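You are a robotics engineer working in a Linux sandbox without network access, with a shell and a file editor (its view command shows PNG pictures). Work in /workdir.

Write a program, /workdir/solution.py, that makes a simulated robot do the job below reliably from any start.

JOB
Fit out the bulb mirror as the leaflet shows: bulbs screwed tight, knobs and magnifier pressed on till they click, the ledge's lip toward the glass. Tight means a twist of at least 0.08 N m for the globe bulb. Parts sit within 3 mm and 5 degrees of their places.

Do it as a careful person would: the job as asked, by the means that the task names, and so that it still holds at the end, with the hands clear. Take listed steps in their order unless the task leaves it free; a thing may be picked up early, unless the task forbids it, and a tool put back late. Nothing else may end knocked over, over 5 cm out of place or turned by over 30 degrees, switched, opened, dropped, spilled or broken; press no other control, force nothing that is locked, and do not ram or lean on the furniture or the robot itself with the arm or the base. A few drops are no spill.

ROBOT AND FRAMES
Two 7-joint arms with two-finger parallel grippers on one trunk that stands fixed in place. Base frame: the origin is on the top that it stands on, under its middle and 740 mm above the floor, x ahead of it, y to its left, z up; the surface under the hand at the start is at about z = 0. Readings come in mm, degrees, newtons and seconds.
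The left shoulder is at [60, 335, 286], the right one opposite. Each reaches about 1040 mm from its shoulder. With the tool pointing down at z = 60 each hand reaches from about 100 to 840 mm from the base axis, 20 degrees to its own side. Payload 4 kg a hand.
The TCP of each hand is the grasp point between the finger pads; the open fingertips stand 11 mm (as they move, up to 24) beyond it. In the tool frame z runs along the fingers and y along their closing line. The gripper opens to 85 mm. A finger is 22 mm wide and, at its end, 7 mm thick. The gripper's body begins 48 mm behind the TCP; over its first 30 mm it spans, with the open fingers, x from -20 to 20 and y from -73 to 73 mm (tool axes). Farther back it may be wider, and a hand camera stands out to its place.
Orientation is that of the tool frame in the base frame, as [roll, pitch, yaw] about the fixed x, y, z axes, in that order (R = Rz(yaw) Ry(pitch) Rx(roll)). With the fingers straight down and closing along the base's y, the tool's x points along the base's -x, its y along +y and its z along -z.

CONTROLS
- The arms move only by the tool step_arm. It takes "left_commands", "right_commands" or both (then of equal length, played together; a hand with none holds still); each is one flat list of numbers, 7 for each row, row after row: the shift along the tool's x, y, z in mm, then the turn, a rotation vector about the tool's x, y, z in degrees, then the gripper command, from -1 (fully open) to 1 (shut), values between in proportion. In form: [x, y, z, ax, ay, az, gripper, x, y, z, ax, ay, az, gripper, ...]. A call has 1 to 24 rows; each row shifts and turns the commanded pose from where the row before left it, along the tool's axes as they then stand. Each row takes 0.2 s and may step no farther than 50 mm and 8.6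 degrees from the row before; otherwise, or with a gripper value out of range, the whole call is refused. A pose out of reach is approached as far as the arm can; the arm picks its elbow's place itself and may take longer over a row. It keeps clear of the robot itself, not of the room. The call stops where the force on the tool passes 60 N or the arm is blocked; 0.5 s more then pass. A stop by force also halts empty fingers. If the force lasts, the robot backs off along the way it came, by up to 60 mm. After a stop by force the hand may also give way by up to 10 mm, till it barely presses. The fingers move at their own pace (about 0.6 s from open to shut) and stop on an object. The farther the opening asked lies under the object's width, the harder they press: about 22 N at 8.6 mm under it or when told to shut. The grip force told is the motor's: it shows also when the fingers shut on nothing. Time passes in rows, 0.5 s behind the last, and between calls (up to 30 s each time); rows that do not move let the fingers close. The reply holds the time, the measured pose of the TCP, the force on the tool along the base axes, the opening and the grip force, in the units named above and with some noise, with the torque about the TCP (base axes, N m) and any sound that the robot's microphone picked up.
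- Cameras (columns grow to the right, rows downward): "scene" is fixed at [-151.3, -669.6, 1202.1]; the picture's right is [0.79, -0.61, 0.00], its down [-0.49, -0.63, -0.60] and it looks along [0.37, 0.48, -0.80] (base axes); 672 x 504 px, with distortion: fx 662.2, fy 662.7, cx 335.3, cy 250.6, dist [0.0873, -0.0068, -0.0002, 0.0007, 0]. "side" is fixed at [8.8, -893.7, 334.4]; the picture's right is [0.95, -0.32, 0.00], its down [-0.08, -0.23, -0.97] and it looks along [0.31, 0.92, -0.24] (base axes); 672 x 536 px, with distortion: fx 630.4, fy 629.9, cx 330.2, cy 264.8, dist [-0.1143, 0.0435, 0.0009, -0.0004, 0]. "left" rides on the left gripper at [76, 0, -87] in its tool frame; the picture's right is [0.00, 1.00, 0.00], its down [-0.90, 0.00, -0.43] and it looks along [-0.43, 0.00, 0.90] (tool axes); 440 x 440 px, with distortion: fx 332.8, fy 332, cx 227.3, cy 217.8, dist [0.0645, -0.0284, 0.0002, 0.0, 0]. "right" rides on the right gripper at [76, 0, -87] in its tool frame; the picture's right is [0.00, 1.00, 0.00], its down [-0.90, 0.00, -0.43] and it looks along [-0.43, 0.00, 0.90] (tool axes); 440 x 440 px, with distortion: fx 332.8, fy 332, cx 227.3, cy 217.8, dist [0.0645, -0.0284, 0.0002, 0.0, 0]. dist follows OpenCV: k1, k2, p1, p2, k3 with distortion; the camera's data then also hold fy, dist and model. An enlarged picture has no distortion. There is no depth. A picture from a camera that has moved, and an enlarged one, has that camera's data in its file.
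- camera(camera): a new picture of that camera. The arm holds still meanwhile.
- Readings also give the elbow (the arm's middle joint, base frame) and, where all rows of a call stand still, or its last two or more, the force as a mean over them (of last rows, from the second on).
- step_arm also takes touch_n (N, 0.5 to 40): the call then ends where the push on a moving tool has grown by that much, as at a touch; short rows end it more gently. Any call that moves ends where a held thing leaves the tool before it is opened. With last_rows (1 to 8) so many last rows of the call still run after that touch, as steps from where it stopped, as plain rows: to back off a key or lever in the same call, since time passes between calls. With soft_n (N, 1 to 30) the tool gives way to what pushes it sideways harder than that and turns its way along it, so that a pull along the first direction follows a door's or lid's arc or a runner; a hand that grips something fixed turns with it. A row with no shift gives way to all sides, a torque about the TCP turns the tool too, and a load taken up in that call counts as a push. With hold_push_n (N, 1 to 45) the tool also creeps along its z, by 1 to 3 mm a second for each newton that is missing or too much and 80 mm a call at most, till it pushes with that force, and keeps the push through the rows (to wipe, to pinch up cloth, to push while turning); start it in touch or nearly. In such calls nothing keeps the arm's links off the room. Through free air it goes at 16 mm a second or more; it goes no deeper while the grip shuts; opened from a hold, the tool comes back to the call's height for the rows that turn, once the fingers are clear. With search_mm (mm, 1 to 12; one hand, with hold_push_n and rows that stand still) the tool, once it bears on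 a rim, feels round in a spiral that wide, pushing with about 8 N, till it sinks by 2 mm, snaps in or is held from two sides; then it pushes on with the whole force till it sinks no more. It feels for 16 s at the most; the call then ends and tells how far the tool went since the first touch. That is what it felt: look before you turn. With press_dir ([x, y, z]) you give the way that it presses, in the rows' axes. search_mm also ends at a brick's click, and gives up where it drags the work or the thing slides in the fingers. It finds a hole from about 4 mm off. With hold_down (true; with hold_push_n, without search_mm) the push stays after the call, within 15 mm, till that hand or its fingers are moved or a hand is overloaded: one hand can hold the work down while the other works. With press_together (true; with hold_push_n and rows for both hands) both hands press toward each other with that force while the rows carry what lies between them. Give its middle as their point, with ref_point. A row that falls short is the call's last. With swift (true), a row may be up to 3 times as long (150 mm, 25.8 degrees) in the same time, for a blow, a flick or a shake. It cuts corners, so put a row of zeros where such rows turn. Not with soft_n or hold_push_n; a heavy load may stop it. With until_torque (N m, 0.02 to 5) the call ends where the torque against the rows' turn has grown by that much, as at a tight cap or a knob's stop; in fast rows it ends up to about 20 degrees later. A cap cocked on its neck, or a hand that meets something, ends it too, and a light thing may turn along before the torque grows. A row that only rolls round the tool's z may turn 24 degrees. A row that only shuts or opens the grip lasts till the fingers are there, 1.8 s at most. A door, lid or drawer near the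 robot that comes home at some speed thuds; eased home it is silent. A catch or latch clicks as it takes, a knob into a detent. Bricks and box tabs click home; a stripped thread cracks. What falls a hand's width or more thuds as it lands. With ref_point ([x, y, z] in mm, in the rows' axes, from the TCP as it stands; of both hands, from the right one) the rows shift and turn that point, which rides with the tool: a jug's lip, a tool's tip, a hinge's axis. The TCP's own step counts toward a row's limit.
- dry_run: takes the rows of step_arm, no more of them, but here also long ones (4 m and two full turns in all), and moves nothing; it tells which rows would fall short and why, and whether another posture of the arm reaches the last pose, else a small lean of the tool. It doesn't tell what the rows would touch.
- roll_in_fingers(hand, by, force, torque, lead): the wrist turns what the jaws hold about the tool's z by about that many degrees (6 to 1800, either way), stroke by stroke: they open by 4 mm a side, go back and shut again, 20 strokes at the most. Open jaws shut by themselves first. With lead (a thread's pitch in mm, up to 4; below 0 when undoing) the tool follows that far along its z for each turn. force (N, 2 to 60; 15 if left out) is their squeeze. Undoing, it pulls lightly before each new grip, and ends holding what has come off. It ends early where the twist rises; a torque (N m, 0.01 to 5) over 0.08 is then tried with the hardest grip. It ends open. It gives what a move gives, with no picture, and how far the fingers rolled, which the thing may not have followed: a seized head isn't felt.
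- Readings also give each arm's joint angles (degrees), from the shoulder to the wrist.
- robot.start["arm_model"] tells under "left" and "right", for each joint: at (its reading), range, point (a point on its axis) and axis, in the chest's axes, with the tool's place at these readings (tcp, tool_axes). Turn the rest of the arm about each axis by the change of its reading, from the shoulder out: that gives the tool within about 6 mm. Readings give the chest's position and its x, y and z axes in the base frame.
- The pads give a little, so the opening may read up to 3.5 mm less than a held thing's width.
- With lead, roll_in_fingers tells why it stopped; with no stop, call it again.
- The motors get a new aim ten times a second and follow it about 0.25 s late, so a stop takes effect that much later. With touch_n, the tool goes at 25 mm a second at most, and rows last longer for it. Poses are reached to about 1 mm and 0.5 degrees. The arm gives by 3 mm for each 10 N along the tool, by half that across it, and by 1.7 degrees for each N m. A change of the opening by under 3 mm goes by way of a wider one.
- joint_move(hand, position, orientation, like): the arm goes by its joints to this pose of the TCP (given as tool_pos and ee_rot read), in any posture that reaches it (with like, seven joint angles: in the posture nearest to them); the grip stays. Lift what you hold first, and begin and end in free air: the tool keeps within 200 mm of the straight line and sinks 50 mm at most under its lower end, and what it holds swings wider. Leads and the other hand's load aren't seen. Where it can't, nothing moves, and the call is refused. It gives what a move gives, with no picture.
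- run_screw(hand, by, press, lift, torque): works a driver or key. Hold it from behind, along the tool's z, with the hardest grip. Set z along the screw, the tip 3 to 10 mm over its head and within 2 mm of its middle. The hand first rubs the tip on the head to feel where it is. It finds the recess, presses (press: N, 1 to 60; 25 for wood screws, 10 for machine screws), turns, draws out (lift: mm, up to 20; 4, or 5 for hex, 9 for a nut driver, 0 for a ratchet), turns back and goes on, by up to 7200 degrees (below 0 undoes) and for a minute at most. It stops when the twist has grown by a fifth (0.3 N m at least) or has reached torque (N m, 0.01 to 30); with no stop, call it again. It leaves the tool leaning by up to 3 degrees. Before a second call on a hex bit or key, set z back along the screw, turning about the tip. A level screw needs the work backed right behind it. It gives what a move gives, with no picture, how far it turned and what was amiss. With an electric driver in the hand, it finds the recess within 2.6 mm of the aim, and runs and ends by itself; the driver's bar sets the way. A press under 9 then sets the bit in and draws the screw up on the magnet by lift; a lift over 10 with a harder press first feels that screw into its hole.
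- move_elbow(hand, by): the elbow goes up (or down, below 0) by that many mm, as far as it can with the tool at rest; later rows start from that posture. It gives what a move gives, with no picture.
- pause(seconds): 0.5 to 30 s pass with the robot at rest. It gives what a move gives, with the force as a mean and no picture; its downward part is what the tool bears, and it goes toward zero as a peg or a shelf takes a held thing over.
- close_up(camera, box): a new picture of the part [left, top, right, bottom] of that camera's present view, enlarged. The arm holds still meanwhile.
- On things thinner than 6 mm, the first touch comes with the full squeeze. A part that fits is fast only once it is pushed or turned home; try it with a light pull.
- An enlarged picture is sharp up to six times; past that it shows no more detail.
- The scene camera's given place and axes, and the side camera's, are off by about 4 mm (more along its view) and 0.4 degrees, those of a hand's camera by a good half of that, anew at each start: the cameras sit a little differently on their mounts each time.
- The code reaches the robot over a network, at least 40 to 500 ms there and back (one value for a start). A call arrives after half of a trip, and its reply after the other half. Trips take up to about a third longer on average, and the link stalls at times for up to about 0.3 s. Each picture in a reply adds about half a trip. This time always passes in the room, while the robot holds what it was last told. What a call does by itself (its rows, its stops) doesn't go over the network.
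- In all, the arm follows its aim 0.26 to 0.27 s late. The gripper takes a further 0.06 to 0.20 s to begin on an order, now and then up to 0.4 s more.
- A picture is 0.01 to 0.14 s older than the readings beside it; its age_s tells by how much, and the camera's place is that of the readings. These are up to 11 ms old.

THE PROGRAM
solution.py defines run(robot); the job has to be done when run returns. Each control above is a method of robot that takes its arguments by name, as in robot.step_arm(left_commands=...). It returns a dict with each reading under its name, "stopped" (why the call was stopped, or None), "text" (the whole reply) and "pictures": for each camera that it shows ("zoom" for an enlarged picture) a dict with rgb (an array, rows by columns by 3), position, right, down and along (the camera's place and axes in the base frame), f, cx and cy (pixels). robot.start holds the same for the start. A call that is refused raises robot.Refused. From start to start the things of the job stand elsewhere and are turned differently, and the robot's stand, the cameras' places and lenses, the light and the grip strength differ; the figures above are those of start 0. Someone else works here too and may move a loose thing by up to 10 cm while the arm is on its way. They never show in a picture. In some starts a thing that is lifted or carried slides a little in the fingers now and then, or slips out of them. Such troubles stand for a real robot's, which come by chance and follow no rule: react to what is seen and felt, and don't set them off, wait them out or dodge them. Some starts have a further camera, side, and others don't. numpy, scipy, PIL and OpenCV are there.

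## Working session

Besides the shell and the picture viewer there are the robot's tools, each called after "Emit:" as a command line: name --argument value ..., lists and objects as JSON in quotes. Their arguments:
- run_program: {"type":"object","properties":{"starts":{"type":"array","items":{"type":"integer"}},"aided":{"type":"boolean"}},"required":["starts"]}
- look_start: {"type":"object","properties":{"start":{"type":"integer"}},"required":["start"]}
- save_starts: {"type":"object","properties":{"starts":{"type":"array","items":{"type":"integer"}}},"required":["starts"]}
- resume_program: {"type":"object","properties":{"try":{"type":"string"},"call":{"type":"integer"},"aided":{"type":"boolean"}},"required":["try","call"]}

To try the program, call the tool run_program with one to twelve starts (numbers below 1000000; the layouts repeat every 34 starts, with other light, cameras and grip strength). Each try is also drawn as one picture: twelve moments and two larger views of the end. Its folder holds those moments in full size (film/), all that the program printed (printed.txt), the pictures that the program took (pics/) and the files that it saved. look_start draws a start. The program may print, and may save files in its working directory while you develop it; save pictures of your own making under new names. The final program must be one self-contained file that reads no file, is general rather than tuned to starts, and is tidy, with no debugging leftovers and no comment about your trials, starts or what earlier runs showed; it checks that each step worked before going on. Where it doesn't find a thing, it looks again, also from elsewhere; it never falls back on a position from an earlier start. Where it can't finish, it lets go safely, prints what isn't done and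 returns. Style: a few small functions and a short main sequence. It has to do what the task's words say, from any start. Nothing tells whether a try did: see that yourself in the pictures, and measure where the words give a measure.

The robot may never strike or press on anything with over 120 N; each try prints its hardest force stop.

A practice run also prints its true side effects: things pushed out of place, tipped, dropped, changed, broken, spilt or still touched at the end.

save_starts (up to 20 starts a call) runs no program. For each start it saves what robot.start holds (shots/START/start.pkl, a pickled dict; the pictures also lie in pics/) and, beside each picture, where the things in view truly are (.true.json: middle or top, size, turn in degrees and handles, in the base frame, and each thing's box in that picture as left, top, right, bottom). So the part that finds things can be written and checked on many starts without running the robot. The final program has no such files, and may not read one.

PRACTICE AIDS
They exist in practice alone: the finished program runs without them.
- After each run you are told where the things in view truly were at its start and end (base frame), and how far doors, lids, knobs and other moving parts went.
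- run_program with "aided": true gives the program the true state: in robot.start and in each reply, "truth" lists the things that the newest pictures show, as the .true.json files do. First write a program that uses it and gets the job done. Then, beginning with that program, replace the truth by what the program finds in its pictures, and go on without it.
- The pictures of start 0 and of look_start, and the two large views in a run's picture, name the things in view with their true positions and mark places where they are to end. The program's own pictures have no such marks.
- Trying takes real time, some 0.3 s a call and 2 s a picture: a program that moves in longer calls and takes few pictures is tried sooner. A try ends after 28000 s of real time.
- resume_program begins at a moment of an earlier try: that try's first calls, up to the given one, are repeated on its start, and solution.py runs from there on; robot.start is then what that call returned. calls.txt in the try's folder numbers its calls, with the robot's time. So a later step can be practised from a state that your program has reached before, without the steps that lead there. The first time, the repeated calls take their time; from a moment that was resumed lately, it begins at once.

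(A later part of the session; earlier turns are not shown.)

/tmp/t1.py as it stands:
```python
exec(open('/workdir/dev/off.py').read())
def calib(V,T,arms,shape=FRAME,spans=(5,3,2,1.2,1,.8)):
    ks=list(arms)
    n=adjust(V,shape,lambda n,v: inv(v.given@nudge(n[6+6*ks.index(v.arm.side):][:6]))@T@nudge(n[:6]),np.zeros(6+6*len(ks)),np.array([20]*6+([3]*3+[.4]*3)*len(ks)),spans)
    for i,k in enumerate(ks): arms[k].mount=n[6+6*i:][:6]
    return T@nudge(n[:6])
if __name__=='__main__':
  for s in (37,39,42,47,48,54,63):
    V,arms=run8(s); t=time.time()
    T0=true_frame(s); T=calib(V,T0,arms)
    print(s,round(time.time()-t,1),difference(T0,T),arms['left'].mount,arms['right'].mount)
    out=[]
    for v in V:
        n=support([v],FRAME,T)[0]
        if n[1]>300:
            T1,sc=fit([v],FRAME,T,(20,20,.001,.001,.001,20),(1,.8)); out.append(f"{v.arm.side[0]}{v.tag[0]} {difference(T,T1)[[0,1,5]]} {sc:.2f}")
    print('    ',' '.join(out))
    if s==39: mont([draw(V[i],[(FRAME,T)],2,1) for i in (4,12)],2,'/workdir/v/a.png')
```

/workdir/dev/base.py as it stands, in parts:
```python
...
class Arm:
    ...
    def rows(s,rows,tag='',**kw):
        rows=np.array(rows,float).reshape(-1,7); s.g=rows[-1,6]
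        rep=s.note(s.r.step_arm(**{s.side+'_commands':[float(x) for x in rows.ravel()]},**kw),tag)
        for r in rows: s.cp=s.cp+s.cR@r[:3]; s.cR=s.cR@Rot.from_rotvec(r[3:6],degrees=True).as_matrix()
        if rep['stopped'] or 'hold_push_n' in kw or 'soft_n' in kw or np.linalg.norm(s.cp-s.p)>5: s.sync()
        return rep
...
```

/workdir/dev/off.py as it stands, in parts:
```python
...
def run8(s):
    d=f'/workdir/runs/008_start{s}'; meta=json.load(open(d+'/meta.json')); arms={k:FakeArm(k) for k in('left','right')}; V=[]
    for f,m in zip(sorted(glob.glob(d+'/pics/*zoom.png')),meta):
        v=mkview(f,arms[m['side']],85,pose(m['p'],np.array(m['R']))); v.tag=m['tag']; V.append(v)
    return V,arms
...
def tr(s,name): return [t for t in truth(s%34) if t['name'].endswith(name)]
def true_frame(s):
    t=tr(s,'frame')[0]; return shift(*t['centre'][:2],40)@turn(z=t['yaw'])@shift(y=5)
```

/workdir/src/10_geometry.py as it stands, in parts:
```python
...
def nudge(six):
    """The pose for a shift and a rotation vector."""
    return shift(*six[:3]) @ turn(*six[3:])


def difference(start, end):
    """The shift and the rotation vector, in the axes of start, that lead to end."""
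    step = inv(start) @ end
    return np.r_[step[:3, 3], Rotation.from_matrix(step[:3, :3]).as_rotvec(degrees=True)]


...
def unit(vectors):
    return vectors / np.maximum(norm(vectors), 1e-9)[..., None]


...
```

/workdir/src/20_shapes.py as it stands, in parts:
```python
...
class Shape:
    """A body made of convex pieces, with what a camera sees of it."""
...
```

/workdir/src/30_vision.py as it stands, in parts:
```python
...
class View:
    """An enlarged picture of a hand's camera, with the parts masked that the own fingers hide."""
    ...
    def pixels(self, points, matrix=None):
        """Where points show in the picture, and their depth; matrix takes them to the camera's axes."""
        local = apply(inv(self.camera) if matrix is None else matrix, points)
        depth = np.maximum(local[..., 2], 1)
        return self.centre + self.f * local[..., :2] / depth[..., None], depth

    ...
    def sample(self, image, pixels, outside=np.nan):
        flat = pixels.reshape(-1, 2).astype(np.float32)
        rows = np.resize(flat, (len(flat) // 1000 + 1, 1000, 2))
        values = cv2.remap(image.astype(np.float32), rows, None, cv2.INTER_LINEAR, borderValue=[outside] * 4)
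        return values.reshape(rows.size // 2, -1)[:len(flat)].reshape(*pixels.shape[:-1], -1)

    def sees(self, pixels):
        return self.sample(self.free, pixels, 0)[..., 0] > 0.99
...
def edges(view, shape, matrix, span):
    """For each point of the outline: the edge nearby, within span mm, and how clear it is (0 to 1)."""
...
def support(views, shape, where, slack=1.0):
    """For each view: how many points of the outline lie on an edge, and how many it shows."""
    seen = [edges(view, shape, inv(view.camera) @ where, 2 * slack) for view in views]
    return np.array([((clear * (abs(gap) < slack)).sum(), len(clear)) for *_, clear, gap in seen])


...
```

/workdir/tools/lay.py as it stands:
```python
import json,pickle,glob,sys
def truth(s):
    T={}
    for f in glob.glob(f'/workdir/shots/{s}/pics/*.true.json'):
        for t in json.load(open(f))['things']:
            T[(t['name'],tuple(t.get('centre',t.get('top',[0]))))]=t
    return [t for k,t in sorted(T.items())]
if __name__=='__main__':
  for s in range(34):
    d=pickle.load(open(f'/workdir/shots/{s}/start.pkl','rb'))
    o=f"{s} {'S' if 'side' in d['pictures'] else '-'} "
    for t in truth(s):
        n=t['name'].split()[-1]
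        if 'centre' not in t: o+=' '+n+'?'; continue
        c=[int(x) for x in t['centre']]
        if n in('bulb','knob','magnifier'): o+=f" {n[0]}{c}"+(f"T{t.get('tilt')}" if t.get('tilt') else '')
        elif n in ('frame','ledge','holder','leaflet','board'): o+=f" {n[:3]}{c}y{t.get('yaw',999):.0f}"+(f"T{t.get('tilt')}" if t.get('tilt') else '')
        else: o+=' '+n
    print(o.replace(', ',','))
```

```bash
cd /workdir && python3 tools/lay.py | cut -c1-520; cat tools/grid.py; cat tools/mont.py
```

```text
0 S  boa[350,-30,8]y-90 hol[351,260,17]y-90 fra[260,-94,28]y-12T1 lea[643,-45,133]y-90 k[344,-294,16] k[349,-433,16] b[240,125,41] b[280,347,41] b[349,361,41] b[364,140,41] b[478,379,41] b[495,197,41] led[402,-296,9]y71T78 m[263,-359,15]
1 S  boa[313,55,8]y-90 hol[313,345,17]y-90 fra[308,55,29]y-90 lea[593,55,133]y-90 k[150,-342,16] k[196,-156,16] b[132,25,19]T66 b[134,265,35] b[154,370,41] b[265,247,31]T51 b[334,446,41] b[454,432,41] led[272,-139,13]y-5T90 m[404,-305,15]
2 S  boa[363,55,8]y-90 hol[363,345,17]y-90 fra[285,39,28]y87T1 lea[650,40,133]y-90 k[375,-342,16] k[487,-12,16] b[178,246,35] b[222,362,41] b[334,462,41] b[396,248,41] b[496,451,41] b[512,377,41] led[488,-164,13]y-29T90 m[240,-302,15]
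3 S  boa[363,-45,8]y-90 hol[363,245,17]y-90 fra[279,-71,29]y26 lea[643,-45,133]y-90 k[362,-316,16] k[542,-287,14]T17 b[211,194,41] b[244,264,41] b[322,159,41] b[408,381,41] b[414,166,41] b[516,222,41] led[208,-448,13]y109T90 m[409,-407,15]
4 S  boa[363,-95,8]y-90 hol[363,195,17]y-90 fra[358,-95,29]y-90 lea[643,-95,133]y-90 k[196,-189,16] k[333,-454,16] button b[212,169,41] b[228,300,41] b[323,100,41] b[333,322,41] b[400,314,41] b[470,299,41] led[224,-388,13]y73T90 m[322,-311,15]
5 S  boa[313,5,8]y-90 hol[313,295,17]y-90 fra[255,17,28]y2 lea[593,5,133]y-90 k[294,-277,16] k[556,-346,10] b[132,266,35] b[144,235,25]T112 b[251,397,41] b[327,429,41] b[440,344,41] b[479,255,41] led[140,-211,12]y-122T98 m[337,-189,15]
6 S  boa[313,5,8]y-90 hol[313,295,17]y-90 fra[308,5,29]y-90 lea[593,5,133]y-90 k[133,-23,14]T17 k[137,-325,14]T21 b[126,63,35] b[167,237,41] b[234,399,21]T74 b[352,416,41] b[417,416,41] b[454,304,41] led[243,-196,13]y-179T90 m[440,-215,15]
7 S  boa[363,55,8]y-90 hol[363,345,17]y-90 fra[320,16,29]y160 lea[643,55,133]y-90 k[250,-298,16] k[489,-257,16] b[158,267,16]T73 b[185,357,35] b[240,431,41] b[315,431,41] b[483,442,41] b[544,320,35] led[184,-225,12]y-4T91 m[260,-363,15]
8 S  boa[363,-95,8]y-90 hol[363,195,17]y-90 fra[317,-89,29]y-172 lea[643,-95,133]y-90 button k[214,-343,16] k[421,-431,16] button b[81,18,16]T73 b[218,209,41] b[251,323,41] b[314,114,41] b[369,302,41] b[543,155,35] led[276,-395,13]y58T90 m[413,-341,15]
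9 S  boa[363,-45,8]y-90 hol[363,245,17]y-90 fra[249,-66,28]y-16T1 lea[643,-45,133]y-90 k[492,-262,16] k[592,-368,10] button b[201,200,41] b[212,137,22]T73 b[228,280,41] b[369,343,41] b[480,156,41] b[505,256,41] led[315,-309,13]y-131T90 m[368,-403,15]
10 S  boa[363,105,8]y-90 hol[363,395,17]y-90 fra[358,105,29]y-90 lea[650,129,133]y-89 k[227,-143,16] k[512,-211,16] b[83,452,15]T74 b[179,258,35] b[228,421,41] b[418,489,41] b[466,309,41] b[495,513,41] led[344,-296,13]y-105T90 m[222,-262,15]
11 S  boa[313,55,8]y-90 hol[313,345,17]y-90 fra[300,7,29]y8 lea[593,55,133]y-90 button k[176,-250,16] k[451,-294,16] button b[164,266,41] b[178,463,41] b[282,218,41] b[324,466,41] b[432,295,41] b[451,444,41] led[336,-337,13]y82T90 m[270,-329,15]
12 S  boa[363,-45,8]y-90 hol[363,245,17]y-90 fra[358,-45,29]y-90 lea[643,-45,133]y-90 k[166,-365,10] k[196,-14,16] b[179,208,35] b[241,270,41] b[245,362,41] b[315,382,41] b[488,357,22]T73 b[518,275,41] led[178,-242,11]y71T83 m[515,-337,15]
13 S  boa[363,5,8]y-90 hol[363,295,17]y-90 fra[358,5,29]y-90 lea[643,5,133]y-90 k[197,-152,16] k[385,-365,16] button b[178,271,35] b[264,427,41] b[425,203,41] b[434,423,41] b[533,271,29]T123 b[540,229,19]T66 led[413,-211,13]y-54T90 m[541,-343,14]T10
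14 S  boa[331,-38,8]y-91 hol[337,252,17]y-91 fra[236,-9,28]y174T1 lea[636,-38,133]y-93 k[333,-406,16] k[452,-399,16] button b[185,200,41] b[192,281,41] b[198,352,41] b[321,357,41] b[458,196,41] b[473,282,41] led[215,-349,13]y55T90 m[137,-212,12]T8
15 S  boa[360,-40,8]y-90 hol[362,250,17]y-90 fra[324,-1,29]y-15 lea[650,-73,133]y-89 k[455,-283,16] k[607,-406,10] b[201,290,41] b[276,385,41] b[286,288,45] b[386,380,41] b[438,211,45] b[529,258,41] led[294,-421,13]y-2T90 m[353,-287,15]
16 S  boa[363,-45,8]y-90 hol[363,245,17]y-90 fra[299,-12,28]y-174T1 lea[643,-45,133]y-90 k[157,-197,10] k[164,-399,10] b[198,252,41] b[221,347,41] b[423,359,41] b[481,276,41] b[494,362,41] b[531,213,41] led[519,-371,13]y-95T90 m[263,-371,15]
17 S  boa[363,-95,8]y-90 hol[363,195,17]y-90 fra[358,-95,29]y-90 lea[650,-79,133]y-89 k[187,-76,14]T23 k[215,-412,16] button b[178,-25,35] b[182,71,35] b[239,218,41] b[308,294,41] b[397,301,41] b[545,203,35] led[247,-487,13]y-10T90 m[400,-487,15]
18 S  boa[363,-45,8]y-90 hol[363,245,17]y-90 fra[358,-45,29]y-90 lea[645,-39,133]y-89 k[171,-91,10] k[410,-314,16] b[173,86,35] b[195,289,41] b[229,181,41] b[272,346,41] b[365,354,41] b[485,342,41] led[334,-406,13]y146T90 m[438,-440,15]
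19 S  boa[363,-45,8]y-90 hol[363,245,17]y-90 fra[381,-45,29]y-94 lea[643,-45,133]y-90 button k[282,-469,16] k[429,-244,16] button b[183,31,35] b[200,270,41] b[276,350,21]T74 b[349,346,41] b[478,373,41] b[503,177,41] led[338,-316,13]y-46T90 m[206,-373,15]
20 S  boa[363,-45,8]y-90 hol[363,245,17]y-90 fra[279,-49,29]y69 lea[643,-45,133]y-90 k[179,-280,13]T14 k[182,-333,13]T15 b[182,227,35] b[205,317,41] b[245,207,41] b[377,366,41] b[506,4,41] b[511,226,41] led[376,-463,13]y74T90 m[648,-320,9]
21 S  boa[363,-45,8]y-90 hol[363,245,17]y-90 fra[358,-45,29]y-90 lea[650,-69,133]y-89 k[182,-190,13]T15 k[449,-236,16] b[183,133,35] b[207,221,41] b[317,346,41] b[343,157,41] b[465,374,41] b[516,297,41] led[211,-407,13]y164T90 m[206,-344,15]
22 S  boa[313,5,8]y-90 hol[313,295,17]y-90 fra[322,-12,29]y88 lea[596,-3,133]y-90 button k[181,-290,16] k[241,-393,16] b[187,317,41] b[326,204,41] b[351,412,41] b[458,399,41] b[467,315,41] b[494,278,18]T81 led[503,-274,11]y118T96 m[336,-353,15]
23 S  boa[363,-45,8]y-90 hol[363,245,17]y-90 fra[292,-53,28]y180T1 lea[645,-20,133]y-90 button k[206,-372,16] k[514,-284,16] button b[178,173,35] b[247,149,41] b[303,344,41] b[438,382,41] b[495,65,41] b[503,180,41] led[427,-445,13]y138T90 m[388,-312,15]
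24 S  boa[361,31,8]y-90 hol[361,321,17]y-90 fra[356,31,29]y-90 lea[651,51,133]y-90 button k[187,-314,15]T24 k[450,-369,16] button b[150,78,16]T73 b[193,274,41] b[212,350,41] b[234,436,41] b[285,283,45] b[485,370,41] led[559,-267,10]y-44T86 m[332,-324,15]
25 S  boa[363,105,8]y-90 hol[363,395,17]y-90 fra[292,88,29]y-94 lea[643,105,133]y-90 k[308,-255,16] k[517,-61,16] b[199,379,41] b[199,465,41] b[369,476,41] b[450,488,41] b[475,308,41] b[489,228,41] led[198,-189,13]y89T90 m[451,-281,15]
26 S  boa[363,5,8]y-90 hol[363,295,17]y-90 fra[250,-24,28]y166T1 lea[647,-9,133]y-90 k[235,-328,16] k[524,-318,16] b[202,356,41] b[298,433,41] b[350,183,41] b[429,401,21]T74 b[498,69,41] b[522,369,41] led[218,-238,13]y-70T90 m[490,-176,15]
27 S  boa[363,55,8]y-90 hol[363,345,17]y-90 fra[358,55,29]y-90 lea[645,59,133]y-90 k[133,-260,10] k[305,-148,16] button b[113,84,16]T73 b[180,128,35] b[268,461,41] b[420,256,41] b[511,350,41] b[515,434,41] led[209,-190,13]y-86T90 m[276,-343,15]
28 S  boa[363,-45,8]y-90 hol[363,245,17]y-90 fra[358,-45,29]y-90 lea[643,-45,133]y-90 k[147,-333,10] k[430,-436,16] button b[200,163,41] b[211,229,41] b[275,153,41] b[311,347,41] b[383,350,41] b[500,213,41] led[272,-475,13]y95T90 m[285,-306,15]
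29 S  boa[363,-45,8]y-90 hol[363,245,17]y-90 fra[316,-52,29]y161 lea[650,-44,133]y-90 button k[295,-440,16] k[360,-441,16] button b[141,251,16]T73 b[177,171,35] b[225,192,22]T73 b[309,343,41] b[501,190,41] b[569,306,15]T74 led[187,-286,12]y23T87 m[509,-405,15]
30 S  boa[313,5,8]y-90 hol[313,295,17]y-90 fra[283,-45,29]y99 lea[593,18,133]y-90 k[277,-338,16] k[330,-385,16] b[136,260,35] b[171,383,41] b[208,208,41] b[315,415,41] b[381,390,41] b[491,309,35] led[259,-411,13]y60T90 m[362,-310,15]
31 S  boa[363,-95,8]y-90 hol[363,195,17]y-90 fra[358,-95,29]y-90 lea[643,-95,133]y-90 k[199,-292,16] k[529,-470,16] b[224,246,41] b[287,233,45] b[317,322,41] b[363,233,45] b[436,305,41] b[506,251,41] led[450,-493,13]y-112T90 m[350,-474,15]
32 S  boa[363,-45,8]y-90 hol[363,245,17]y-90 fra[355,-17,29]y89 lea[643,-45,133]y-90 k[178,-112,10] k[312,-449,16] b[213,279,41] b[295,325,41] b[363,207,45] b[407,371,41] b[498,202,41] b[498,281,41] led[513,-336,13]y151T90 m[194,-333,15]
33 S  boa[363,55,8]y-90 hol[363,345,17]y-90 fra[379,72,29]y85 lea[643,55,133]y-90 k[183,-44,14]T17 k[488,-321,16] b[183,176,20]T66 b[199,252,41] b[228,335,41] b[299,477,41] b[367,469,41] b[543,357,35] led[509,-208,13]y-50T90 m[267,-315,15]
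import json,cv2,numpy as np,glob,sys
sys.path.insert(0,'/workdir/tools')
from mont import mont
def load(f):
    p=json.load(open(f[:-4]+'.json')); p={k:(np.array(v) if isinstance(v,list) else v) for k,v in p.items()}
    p['bgr']=cv2.imread(f); p['rgb']=p['bgr'][...,::-1].copy(); return p
def proj(pic,P):
    d=np.asarray(P,float)-pic['position']; z=d@pic['along']
    return np.stack([pic['cx']+pic['f']*(d@pic['right'])/z,pic['cy']+pic['f']*(d@pic['down'])/z],-1)
def ortho(p,o,ex,ey,xr,yr,s,step=10,lab=2,gain=1.):
    """rectify plane; x to the right, y upward"""
    xs=np.arange(xr[0],xr[1],1/s); ys=np.arange(yr[1],yr[0],-1/s)
    X,Y=np.meshgrid(xs,ys); P=np.array(o)+X[...,None]*np.array(ex)+Y[...,None]*np.array(ey)
    uv=proj(p,P).astype(np.float32); im=cv2.remap(p['bgr'],uv[...,0],uv[...,1],cv2.INTER_CUBIC)
    im=(255*(im/255.)**(1/gain)).astype(np.uint8); g=im.copy()
    for x in range(int(np.ceil(xr[0]/step))*step,int(xr[1]),step):
        u=int(round((x-xr[0])*s)); cv2.line(g,(u,0),(u,9999),(0,255,0) if x%(step*lab) else (0,0,255),1)
    for y in range(int(np.ceil(yr[0]/step))*step,int(yr[1]),step):
        v=int(round((yr[1]-y)*s)); cv2.line(g,(0,v),(9999,v),(0,255,0) if y%(step*lab) else (0,0,255),1)
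    im=cv2.addWeighted(im,.75,g,.25,0)
    for x in range(int(np.ceil(xr[0]/step/lab))*step*lab,int(xr[1]),step*lab): cv2.putText(im,str(x),(int((x-xr[0])*s)-8,12),0,.38,(255,0,0),1)
    for y in range(int(np.ceil(yr[0]/step/lab))*step*lab,int(yr[1]),step*lab): cv2.putText(im,str(y),(0,int((yr[1]-y)*s)+4),0,.38,(255,0,0),1)
    return im
import sys, cv2, numpy as np
def mont(ims, cols, out, w=None):
    ims=[cv2.imread(i) if isinstance(i,str) else i for i in ims]
    if w: ims=[cv2.resize(i,(w,int(i.shape[0]*w/i.shape[1])),interpolation=cv2.INTER_AREA if w<i.shape[1] else cv2.INTER_CUBIC) for i in ims]
    H=max(i.shape[0] for i in ims); W=max(i.shape[1] for i in ims)
    rows=(len(ims)+cols-1)//cols
    M=np.zeros((rows*H,cols*W,3),np.uint8)
    for k,i in enumerate(ims):
        M[k//cols*H:k//cols*H+i.shape[0],k%cols*W:k%cols*W+i.shape[1]]=i
    cv2.imwrite(out,M)
if __name__=='__main__':
    mont(sys.argv[4:],int(sys.argv[2]),sys.argv[1],int(sys.argv[3]))
```

View /workdir/start0/pics/000_scene.png

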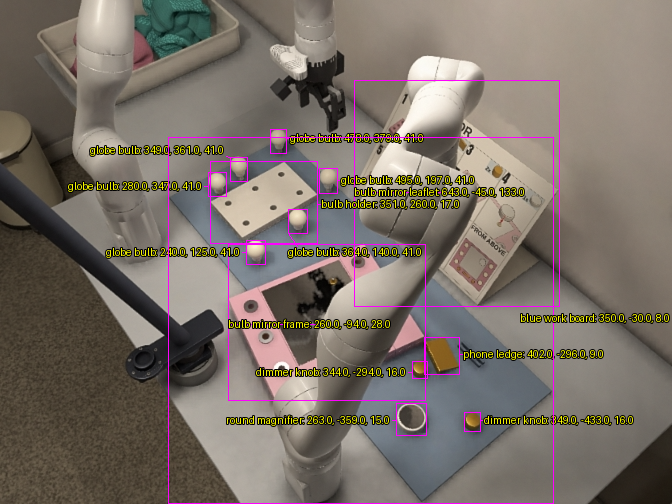

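```bash
cd /workdir && python3 - <<'E'
import re
p='src/30_vision.py'; s=open(p).read()
s=s.replace('''        rows = np.resize(flat, (len(flat) // 1000 + 1, 1000, 2))
        values = cv2.remap(image.astype(np.float32), rows, None, cv2.INTER_LINEAR, borderValue=[outside] * 4)
        return values.reshape(rows.size // 2, -1)[:len(flat)].reshape(*pixels.shape[:-1], -1)
''','''        rows = np.resize(flat, (len(flat) // 1000 + 1, 1000, 2))
        values = cv2.remap(image.astype(np.float32), rows, None, cv2.INTER_LINEAR, borderValue=[outside] * 4)
        values = values.reshape(rows.size // 2, -1)
        return values[:len(flat)].reshape(*pixels.shape[:-1], values.shape[1])
''')
open(p,'w').write(s)
E
cp /tmp/t1.py dev/t1.py; timeout 500 python3 dev/t1.py
```

```text
37 3.1 [-0.36 -0.1  -1.22  0.67  0.07 -0.54] [ 0.04  1.89 -0.15 -0.13  0.05  0.3 ] [ 0.72 -0.47  3.32 -0.03  0.29  0.16]
     ls [0.07 0.01 0.01] 0.81 lc [ 0.1  -0.34 -0.12] 0.80 lc [-0.27 -0.04  0.03] 0.75 lc [ 0.09 -0.07 -0.03] 0.77 rs [-0.15  0.11  0.09] 0.82 rs [-0.16 -0.01 -0.04] 0.73 rc [0.11 0.08 0.03] 0.79 rc [ 0.12 -0.08  0.04] 0.73 rc [ 0.04  0.27 -0.11] 0.76
39 4.3 [ 0.53 -0.08 -1.8   0.2  -0.29  0.46] [-0.03 -3.52  0.59 -0.28 -0.13  0.12] [-1.87 -4.09 -0.16 -0.22 -0.05 -0.02]
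     ls [ 0.06  0.12 -0.01] 0.69 lc [ 0.14 -0.23 -0.01] 0.70 lc [-0.14  0.08  0.  ] 0.69 lc [ 0.11 -0.06  0.04] 0.80 rs [-0.09 -0.27 -0.01] 0.71 rc [-0.14  0.17  0.04] 0.79 rc [ 0.12 -0.04 -0.03] 0.72 rc [-0.19  0.06 -0.07] 0.74
42 3.1 [-1.28  0.34 -1.16  0.17  0.11 -0.17] [-1.13  0.93  2.71 -0.3   0.01  0.04] [ 3.14 -1.52 -7.37 -0.36 -0.   -0.14]
     ls [-0.07 -0.03  0.01] 0.79 lc [-0.06  0.29 -0.08] 0.81 lc [-0.11 -0.01  0.03] 0.70 lc [-0.02  0.17  0.04] 0.74 rs [ 0.07 -0.08  0.03] 0.79 rs [ 0.03  0.1  -0.08] 0.65 rc [-0.13 -0.15  0.05] 0.72 rc [-0.02 -0.28  0.07] 0.70 rc [ 0.48 -0.18 -0.09] 0.75
47 2.8 [ 0.43  1.02 -0.89  0.3   0.02 -0.03] [-1.11 -4.21 -0.7  -0.59  0.1   0.13] [ 1.51 -2.46 -1.44 -0.17  0.    0.24]
     ls [-0.02 -0.04 -0.03] 0.79 lc [ 0.34  0.08 -0.07] 0.79 lc [-0.02 -0.4   0.01] 0.62 lc [-0.02 -0.03  0.1 ] 0.79 rs [0.02 0.08 0.01] 0.78 rc [ 0.11 -0.09  0.04] 0.84 rc [-0.13  0.12  0.01] 0.64 rc [-0.18 -0.16 -0.12] 0.81
48 2.9 [ 1.12  0.55 -1.17  0.34  0.54 -0.04] [ 3.11  1.5   1.07 -0.11 -0.   -0.06] [ 0.79 -0.81  2.85 -0.26  0.06 -0.16]
     ls [-0.09 -0.07  0.09] 0.75 lc [ 0.03 -0.06 -0.07] 0.82 lc [-0.    0.07 -0.  ] 0.72 lc [ 0.18 -0.3   0.08] 0.73 rs [ 0.03  0.09 -0.05] 0.71 rc [0.03 0.02 0.09] 0.73 rc [-0.04  0.09 -0.05] 0.73 rc [-0.13  0.18 -0.05] 0.79
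54 3.0 [ 0.2  -0.   -1.93  0.24  0.07 -0.45] [ 0.51  0.48  1.61 -0.4   0.18 -0.09] [ 0.11 -2.25 -2.45 -0.14 -0.45 -0.  ]
     ls [ 0.11  0.13 -0.01] 0.70 lc [-0.22  0.08 -0.05] 0.75 lc [-0.07  0.02  0.04] 0.73 lc [0.23 0.1  0.05] 0.80 rs [0.93 0.17 0.05] 0.69 rs [-0.24 -0.17 -0.08] 0.77 rc [-0.28 -0.04 -0.08] 0.84 rc [-0.04 -0.08  0.15] 0.73 rc [-0.13 -0.15 -0.05] 0.78
63 2.9 [ 0.35 -0.81 -0.49  0.34 -0.2  -0.62] [ 0.32  0.95  1.98 -0.19 -0.07  0.02] [ 3.66 -2.91 -0.72 -0.24 -0.11  0.09]
     ls [-0.05  0.03 -0.03] 0.77 lc [-0.03 -0.15  0.05] 0.77 lc [ 0.17 -0.23  0.06] 0.71 lc [-0.3  -0.37  0.12] 0.74 rs [ 0.04  0.1  -0.04] 0.84 rs [0.02 0.04 0.01] 0.71 rc [-0.02  0.07  0.05] 0.77 rc [ 0.06 -0.17  0.04] 0.71 rc [ 0.09  0.2  -0.04] 0.79
```

View /workdir/v/a.png

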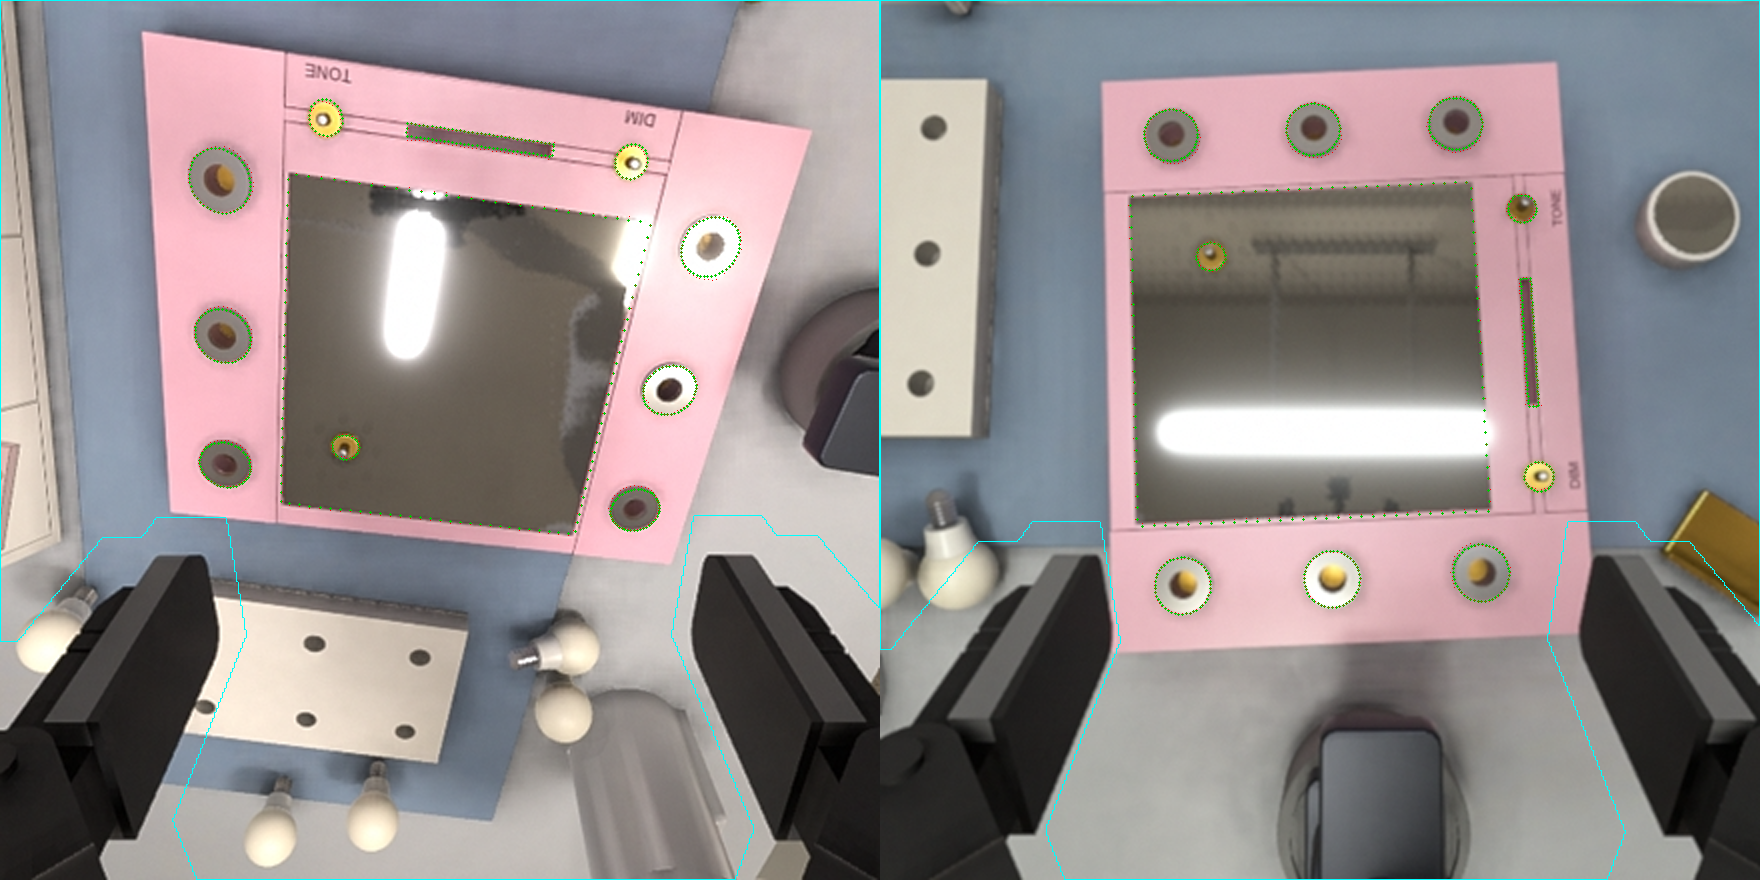

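```bash
cd /workdir
ls runs; ls runs/004_start4/pics | grep png | tr '\n' ' '; cat dev/e3.py; cat dev/e6.py; cat dev/e5.py
```

```text
003_start0
004_start4
005_start4
006_start4
007_start4
008_start35
008_start37
008_start39
008_start40
008_start42
008_start44
008_start47
008_start48
008_start54
008_start58
008_start63
008_start67
009_start4
000_left.png 000_right.png 000_scene.png 000_side.png 004_zoom.png 006_zoom.png 009_zoom.png 011_zoom.png 014_zoom.png 016_zoom.png 019_zoom.png 021_zoom.png 023_zoom.png 026_zoom.png 028_zoom.png 031_zoom.png 033_zoom.png 035_zoom.png 038_zoom.png 040_zoom.png 042_zoom.png 045_zoom.png 047_zoom.png 049_zoom.png 052_zoom.png 054_zoom.png 056_zoom.png def run(robot):
    L,R=arms(robot)
    R.go([350,-200,250],down(0))
    for i in range(3): R.rows([[0,0,0,0,0,0,-1]],'zero')
    for i in range(4): R.go([350,-200,250],down(0),tag='again')
    for i in range(3): R.rows([[0.5,0,0,0,0,0,-1]],'+.5x')
    for i in range(3): R.rows([[0,0,0.5,0,0,0,-1]],'+.5z')
    R.note(robot.pause(seconds=2),'pause')
    R.go([350,-200,250],down(0))
    L.go([350,200,330],down(-90,0))
    L.go(*view_pose([350,-200,330],450,-90,64.5,0))
    zoom(robot,L,[350,-200,335],125)
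    R.go([350,-200,250],down(-90)); zoom(robot,L,[350,-200,335],125)
    R.width(45); zoom(robot,L,[350,-200,335],125)
    R.grip(1); zoom(robot,L,[350,-200,335],125)
    R.go([350,-200,250],down(0)); zoom(robot,L,[350,-200,335],125)
    zoom(robot,L,[350,-200,400],220)
    print(robot.dry_run(right_commands=[0,0,200,0,0,0,1, 200,0,0,0,0,0,1, 50,0,0,0,0,0,1]))
    print(robot.dry_run(right_commands=[0,0,100,0,0,0,1]))
    print(robot.dry_run(right_commands=[0,0,0,0,0,170,1,0,0,0,0,0,170,1]))
    print(robot.dry_run(right_commands=[0,0,0,0,0,-170,1,0,0,0,0,0,-170,1]))
import sys,time
def run(robot):
    sys.stdout=open('log.txt','w'); t0=time.time()
    L,R=arms(robot)
    F=np.array(things(robot.start,'frame')[0]['centre']); F[2]=40
    meta=[]
    def shot(a,tag):
        r=robot.close_up(camera=a.side,box=[0,0,440,440]); meta.append(dict(side=a.side,tag=tag,p=a.p.tolist(),R=a.R.tolist()))
    for a,s in ((L,1),(R,-1)): a.go([360,s*490,400],down(90*s))
    for a,s in ((L,1),(R,-1)):
        for y in (490,320,140,-50):
            a.go([360,s*y,400],down(90*s)); shot(a,'survey')
        for yaw,lean in ((100,0),(180,-30),(260,0)):
            a.go(*view_pose(F,380,s*yaw,lean,8)); shot(a,'calib')
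        a.go([360,s*490,400],down(120*s))
    json.dump(meta,open('meta.json','w')); print('real',t0,time.time()); sys.stdout.flush()
import time
def ext(w): return 11+57.15*(np.sqrt(1-(w/114.3-.089)**2)-.756)
def fr(y,z): return np.array([np.cross(y,z),y,z]).T
def run(robot):
    L,R=arms(robot); t0=time.time()
    L.go([350,450,330])
    loc=lambda x,y,z: np.array([363+y,-95-x,z])
    R.go([430,-330,100],down(0))
    for w in (85,70,39,0):
        R.width(w); R.go([430,-330,36]); R.go([430,-330,10],touch_n=3,step=1.5); print('ext',ext(w),R.p[2]-6); R.go([430,-330,45])
    R.grip(-1)
    u=np.array([.292,.956,0]); n=Z; w=np.cross(u,n); c=np.array([224,-388,13.]); Ro=np.array([u,n,w]).T
    a=np.radians(18); z=-np.cos(a)*n-np.sin(a)*w; Rt=fr(u,z); tip=c+13*w+(-7+1+11*np.sin(a))*n; p=tip-ext(70)*z
    R.go([430,-330,150]); R.go(p+120*Z,Rt); R.go(p+15*Z); R.go(p,step=5); R.grip(1); Rin=R.R.T@Ro; pin=R.R.T@(c-R.p)
    R.go(p+150*Z); robot.camera(camera='right'); tell(robot,'ledge',None,'right')
    s=np.radians(45-9)
    w2=np.array([0,np.sin(s),np.cos(s)]); n2=np.array([0,-np.cos(s),np.sin(s)]); u2=np.cross(n2,w2); Ro2=np.array([u2,n2,w2]).T; c2=np.array([400,0,200.])
    Rt=Ro2@Rin.T; R.go([400,-200,220]); R.go(c2-Rt@pin,Rt)
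    Ro2=R.R@Rin; c2=R.p+R.R@pin; u2,n2,w2=Ro2.T
    Rl=fr(-n2,-w2); pl=c2+w2*(23-20+ext(14))
    L.go(pl+w2*100,Rl,g=1-2*34/85); robot.camera(camera='left'); robot.camera(camera='scene')
    L.go(pl+w2*30); L.go(pl,step=5,touch_n=5); robot.camera(camera='left'); robot.camera(camera='right'); zoomfix(robot,'scene',c2,120)
    L.grip(1); Rin=L.R.T@Ro2; pin=L.R.T@(c2-L.p); R.note(R.sh['last']); R.grip(-1); R.go(R.cp-R.cR[:,2]*80); R.go([350,-400,300],down(0))
    tell(robot,'ledge',None,'left')
    Ro3=np.array([[0,-1.,0],[1,0,0],[0,0,1]]).T; c3=loc(0,-110+4.5,38+23); Rt=Ro3@Rin.T; p=c3-Rt@pin
    print(Rt,pin)
    L.go(p+60*Z,Rt); L.go(p+6*Z); tell(robot,'ledge',None,'left')
    L.go(p-30*Z,touch_n=4,step=2); tell(robot,'ledge',None,'left')
    L.rows([[0,0,0,0,0,0,1]]*10,'push',hold_push_n=10); L.rows([[0,0,0,0,0,0,1]]*10,'push',hold_push_n=20); tell(robot,'ledge',None,'left')
    L.width(34); L.go(L.cp+80*Z); tell(robot,'ledge',None,'left')
    print('real',time.time()-t0)
    src,dst=[333,322],loc(-125,85,0)
    L.go([*dst[:2],180],down(0))
    L.go([*src,160],down(0),g=-0.5); L.go([*src,65]); L.grip(1); L.go([*src,160]); L.go([*dst[:2],160])
    L.go([*dst[:2],110]); L.go([*dst[:2],70],touch_n=3,step=3)
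    L.call('roll_in_fingers',by=1400,force=15,torque=0.05,lead=2.8); tell(robot,'globe',dst,'left')
    print('real',time.time()-t0)
    L.grip(1)
    for i in range(24):
        L.rows([[0,0,0,0,0,3,1]]+[[0,0,0,0,0,0,1]]*6,'tw')
        if i%4==3: tell(robot,'globe',dst,'left')
    L.width(60); L.go(L.cp+80*Z); tell(robot,'frame')
```

```bash
cd /workdir && python3 tools/mont.py v/a.png 8 220 $(ls runs/004_start4/pics/*zoom.png); python3 - <<'E'
import sys; sys.path.insert(0,'tools')
from lay import truth
for t in truth(4): print(t)
E
```

```text
{'name': 'blue work board', 'centre': [363.0, -95.0, 8.0], 'size': [900.0, 340.0, 15.0], 'yaw': -90.0, 'tilt': 0, 'foot_top_z': [0.0, 16.0], 'box': [-3, -12, 458, 193]}
{'name': 'bulb holder', 'centre': [363.0, 195.0, 17.0], 'size': [136.0, 212.0, 21.0], 'yaw': -90.0, 'tilt': 0, 'foot_top_z': [6.0, 27.0], 'box': [251, -11, 404, 148]}
{'name': 'bulb mirror frame', 'centre': [358.0, -95.0, 29.0], 'size': [320.0, 260.0, 46.0], 'yaw': -90.0, 'tilt': 0, 'foot_top_z': [6.0, 52.0], 'box': [-3, -12, 200, 168]}
{'name': 'bulb mirror leaflet', 'centre': [643.0, -95.0, 133.0], 'size': [420.0, 193.0, 265.0], 'yaw': -90.0, 'tilt': 0, 'foot_top_z': [0.0, 265.0], 'box': [-3, 203, 246, 448]}
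{'name': 'dimmer knob', 'centre': [196.0, -189.0, 16.0], 'size': [28.0, 28.0, 20.0], 'yaw': 133.0, 'tilt': 0, 'foot_top_z': [6.0, 26.0]}
{'name': 'dimmer knob', 'centre': [333.0, -454.0, 16.0], 'size': [28.0, 28.0, 20.0], 'yaw': -122.0, 'tilt': 0, 'foot_top_z': [6.0, 26.0]}
{'name': 'dressing table light button', 'centre': [738.0, -530.0, 363.0], 'handles': [[735.0, -530.0, 363.0]], 'moves': 'slides', 'axis': [1.0, 0.0, 0.0], 'now': -0.0, 'shut_open': [0.0, 3.0]}
{'name': 'globe bulb', 'centre': [212.0, 169.0, 41.0], 'size': [39.0, 39.0, 70.0], 'yaw': -25.0, 'tilt': 0, 'foot_top_z': [6.0, 77.0]}
{'name': 'globe bulb', 'centre': [228.0, 300.0, 41.0], 'size': [39.0, 39.0, 70.0], 'yaw': -91.0, 'tilt': 0, 'foot_top_z': [6.0, 77.0]}
{'name': 'globe bulb', 'centre': [323.0, 100.0, 41.0], 'size': [39.0, 39.0, 70.0], 'yaw': 5.0, 'tilt': 0, 'foot_top_z': [6.0, 77.0], 'box': [206, -9, 252, 15]}
{'name': 'globe bulb', 'centre': [333.0, 322.0, 41.0], 'size': [39.0, 39.0, 70.0], 'yaw': -93.0, 'tilt': 0, 'foot_top_z': [6.0, 77.0], 'box': [446, -4, 457, 15]}
{'name': 'globe bulb', 'centre': [400.0, 314.0, 41.0], 'size': [39.0, 39.0, 70.0], 'yaw': 17.0, 'tilt': 0, 'foot_top_z': [6.0, 77.0], 'box': [420, 60, 457, 105]}
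{'name': 'globe bulb', 'centre': [470.0, 299.0, 41.0], 'size': [39.0, 39.0, 70.0], 'yaw': 78.0, 'tilt': 0, 'foot_top_z': [6.0, 77.0], 'box': [392, 136, 442, 175]}
{'name': 'phone ledge', 'centre': [224.0, -388.0, 13.0], 'size': [70.0, 14.0, 46.0], 'yaw': 73.0, 'tilt': 90, 'foot_top_z': [6.0, 20.0]}
{'name': 'round magnifier', 'centre': [322.0, -311.0, 15.0], 'size': [54.0, 54.0, 18.0], 'yaw': 12.0, 'tilt': 0, 'foot_top_z': [6.0, 24.0]}
```

View /workdir/v/a.png

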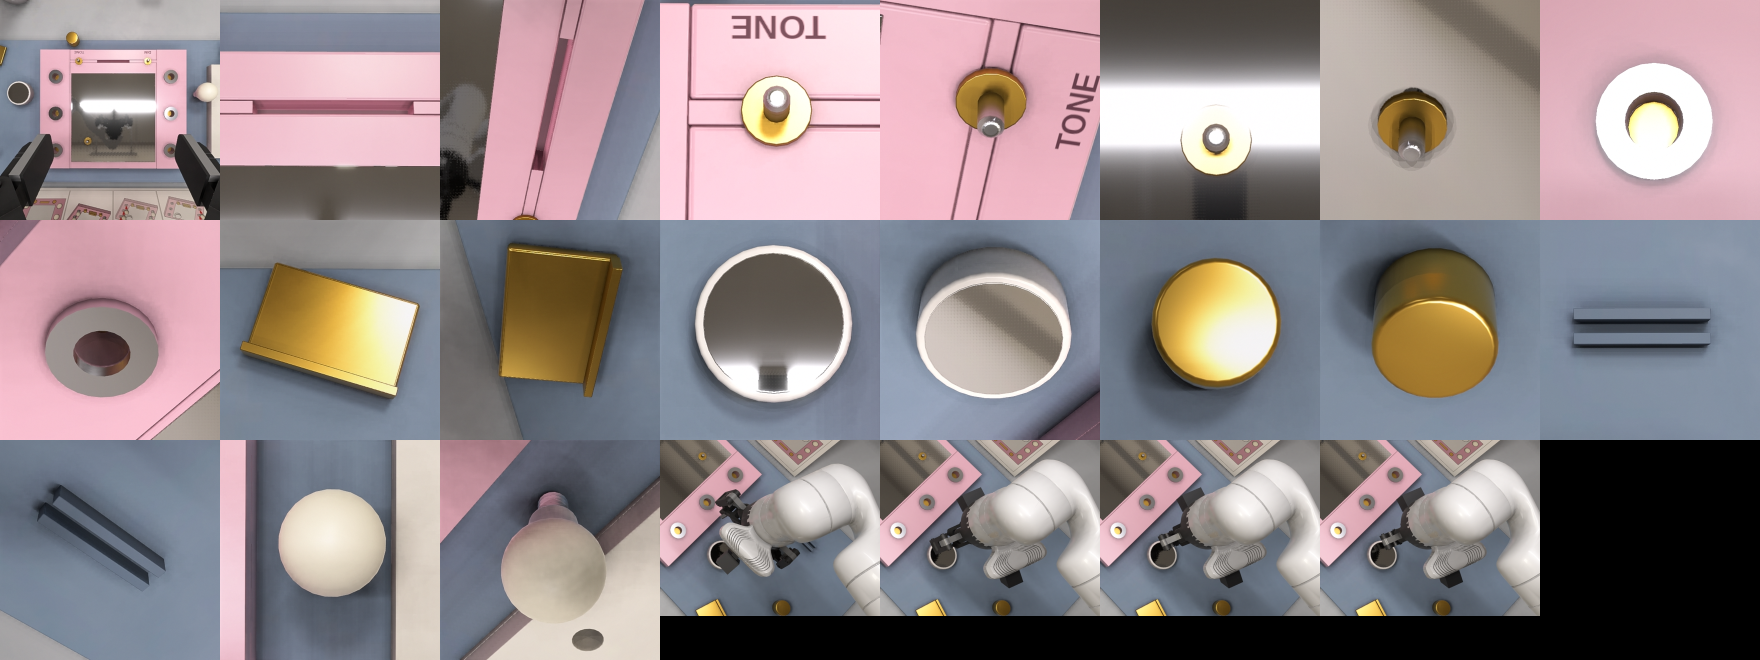

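```bash
cd /workdir && cat > dev/t2.py <<'E'
exec(open('/workdir/dev/t1.py').read().split("if __name__")[0])
# joint refinement of frame feature dims
data=[]
for s in (37,39,42,47,48,54,63):
    V,arms=run8(s); T0=true_frame(s); T=calib(V,T0,arms); obs=[]
    for v in V:
        if support([v],FRAME,T)[0,1]<100: continue
        for k,m in enumerate(FRAME.marks):
            sh=Shape('m',[box((0,1),(0,1),(0,1))],marks=[m])
            P,t,n,c,g=edges(v,sh,inv(v.camera)@T,1.0)
            ok=c>.6
            if ok.any(): obs.append((v,k,P[ok],t[ok],n[ok]))
    data.append((s,T,arms,obs))
names='sx sy0 sdy rr rz wx wy wr wz mx my mwz slx sly0 sly1 slz mirx miry0 miry1 mirz f'.split()
def move(k,P,q):
    P=P.copy(); q=dict(zip(names,q))
    if k<6:
        c=np.array(SOCKETS[k]); P[:,:2]+=unit(P[:,:2]-c)*q['rr']+[np.sign(c[0])*q['sx'],(k%3-1)*q['sdy']]; P[:,2]+=q['rz']
    elif k<8:
        c=np.array(KNOB_PINS[k-6]); P[:,:2]+=unit(P[:,:2]-c)*q['wr']+[np.sign(c[0])*q['wx'],q['wy']]; P[:,2]+=q['wz']
    elif k==8:
        c=np.array(MAGNIFIER_PIN); P[:,:2]+=unit(P[:,:2]-c)*q['wr']+[q['mx'],q['my']]; P[:,2]+=q['mwz']
    elif k==9:
        P[:,0]*=1+q['slx']/36; P[:,1]+=np.where(P[:,1]<-110,q['sly0'],q['sly1']); P[:,2]+=q['slz']
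    else:
        P[:,0]*=1+q['mirx']/92.5; P[:,1]+=np.where(P[:,1]<0,q['miry0'],q['miry1']); P[:,2]+=q['mirz']
    return P
nq=len(names)
def res(x):
    q=x[:nq]; out=[q*np.array([.02 if n not in('rz','f') else 100 for n in names])]
    for i,(s,T,arms,obs) in enumerate(data):
        y=x[nq+18*i:][:18]; Tn=T@nudge(y[:6]); m={'left':arms['left'].mount+y[6:12],'right':arms['right'].mount+y[12:18]}
        for k in m: out.append(m[k]/np.array([2.5,2.5,4,.3,.3,.3]))
        Ms={}
        for v,k,P,t,n in obs:
            if v not in Ms: Ms[v]=inv(v.given@nudge(m[v.arm.side]))@Tn
            px,d=v.pixels(move(k,P,q),Ms[v]); out.append(((px-t)*n).sum(1)*d/v.f)
    return np.concatenate(out)
x=np.zeros(nq+18*len(data))
for it in range(3):
    r=res(x); w=1/np.sqrt(1+(r/.3)**2); w[:nq]=1
    J=np.array([(res(x+np.eye(len(x))[j]*1e-3)-r)/1e-3 for j in range(len(x))]).T
    x-=np.linalg.lstsq(J*w[:,None],r*w,rcond=None)[0]; print(np.median(abs(res(x))))
print({n:round(v,2) for n,v in zip(names,x[:nq])})
for i,(s,T,arms,obs) in enumerate(data):
    y=x[nq+18*i:][:18]; print(s,difference(true_frame(s),T@nudge(y[:6])),arms['left'].mount+y[6:12],arms['right'].mount+y[12:18],tr(s,'frame')[0]['foot_top_z'])
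E
time timeout 560 python3 dev/t2.py
```

```text
0.3588958013292681
0.3184729941118439
0.30619124769704203
{'sx': np.float64(0.04), 'sy0': np.float64(0.0), 'sdy': np.float64(0.02), 'rr': np.float64(0.13), 'rz': np.float64(-0.0), 'wx': np.float64(0.05), 'wy': np.float64(0.56), 'wr': np.float64(-0.08), 'wz': np.float64(0.09), 'mx': np.float64(-0.01), 'my': np.float64(-0.03), 'mwz': np.float64(0.18), 'slx': np.float64(-0.27), 'sly0': np.float64(0.4), 'sly1': np.float64(1.23), 'slz': np.float64(0.26), 'mirx': np.float64(-0.78), 'miry0': np.float64(-0.34), 'miry1': np.float64(1.17), 'mirz': np.float64(0.67), 'f': np.float64(0.0)}
37 [-0.28 -0.24 -1.23  0.23  0.11 -0.51] [ 0.26  1.77 -0.19 -0.15  0.03  0.26] [ 0.81 -0.91  3.45 -0.09  0.29  0.16] [6.0, 52.0]
39 [ 0.51 -0.19 -1.74 -0.03 -0.32  0.46] [ 0.11 -3.08  0.65 -0.23 -0.15  0.11] [-1.68 -3.5  -0.08 -0.15 -0.08 -0.04] [4.0, 52.0]
42 [-1.35  0.23 -1.31 -0.02  0.1  -0.15] [-1.46  0.37  2.8  -0.38  0.06  0.04] [ 3.1  -1.2  -7.16 -0.31  0.   -0.15] [6.0, 52.0]
47 [ 0.45  0.92 -1.12 -0.01  0.01 -0.03] [-0.73 -3.07 -0.16 -0.42  0.05  0.14] [ 1.94 -2.28 -1.06 -0.13 -0.05  0.2 ] [6.0, 52.0]
48 [ 1.03  0.44 -1.44  0.14  0.52 -0.07] [ 2.94  1.5   1.38 -0.09  0.01 -0.02] [ 0.63 -0.85  3.12 -0.26  0.07 -0.13] [3.0, 53.0]
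54 [ 0.23 -0.12 -1.84 -0.03  0.09 -0.44] [ 0.57  0.86  1.63 -0.35  0.17 -0.08] [ 0.53 -2.14 -2.27 -0.12 -0.5  -0.03] [6.0, 52.0]
63 [ 0.29 -1.04 -0.64  0.06 -0.19 -0.63] [ 0.13  0.45  2.2  -0.25 -0.06  0.06] [ 3.11 -2.56 -0.6  -0.18 -0.04  0.12] [6.0, 52.0]
real	0m52.581s
user	1m5.900s
sys	0m1.721s
```

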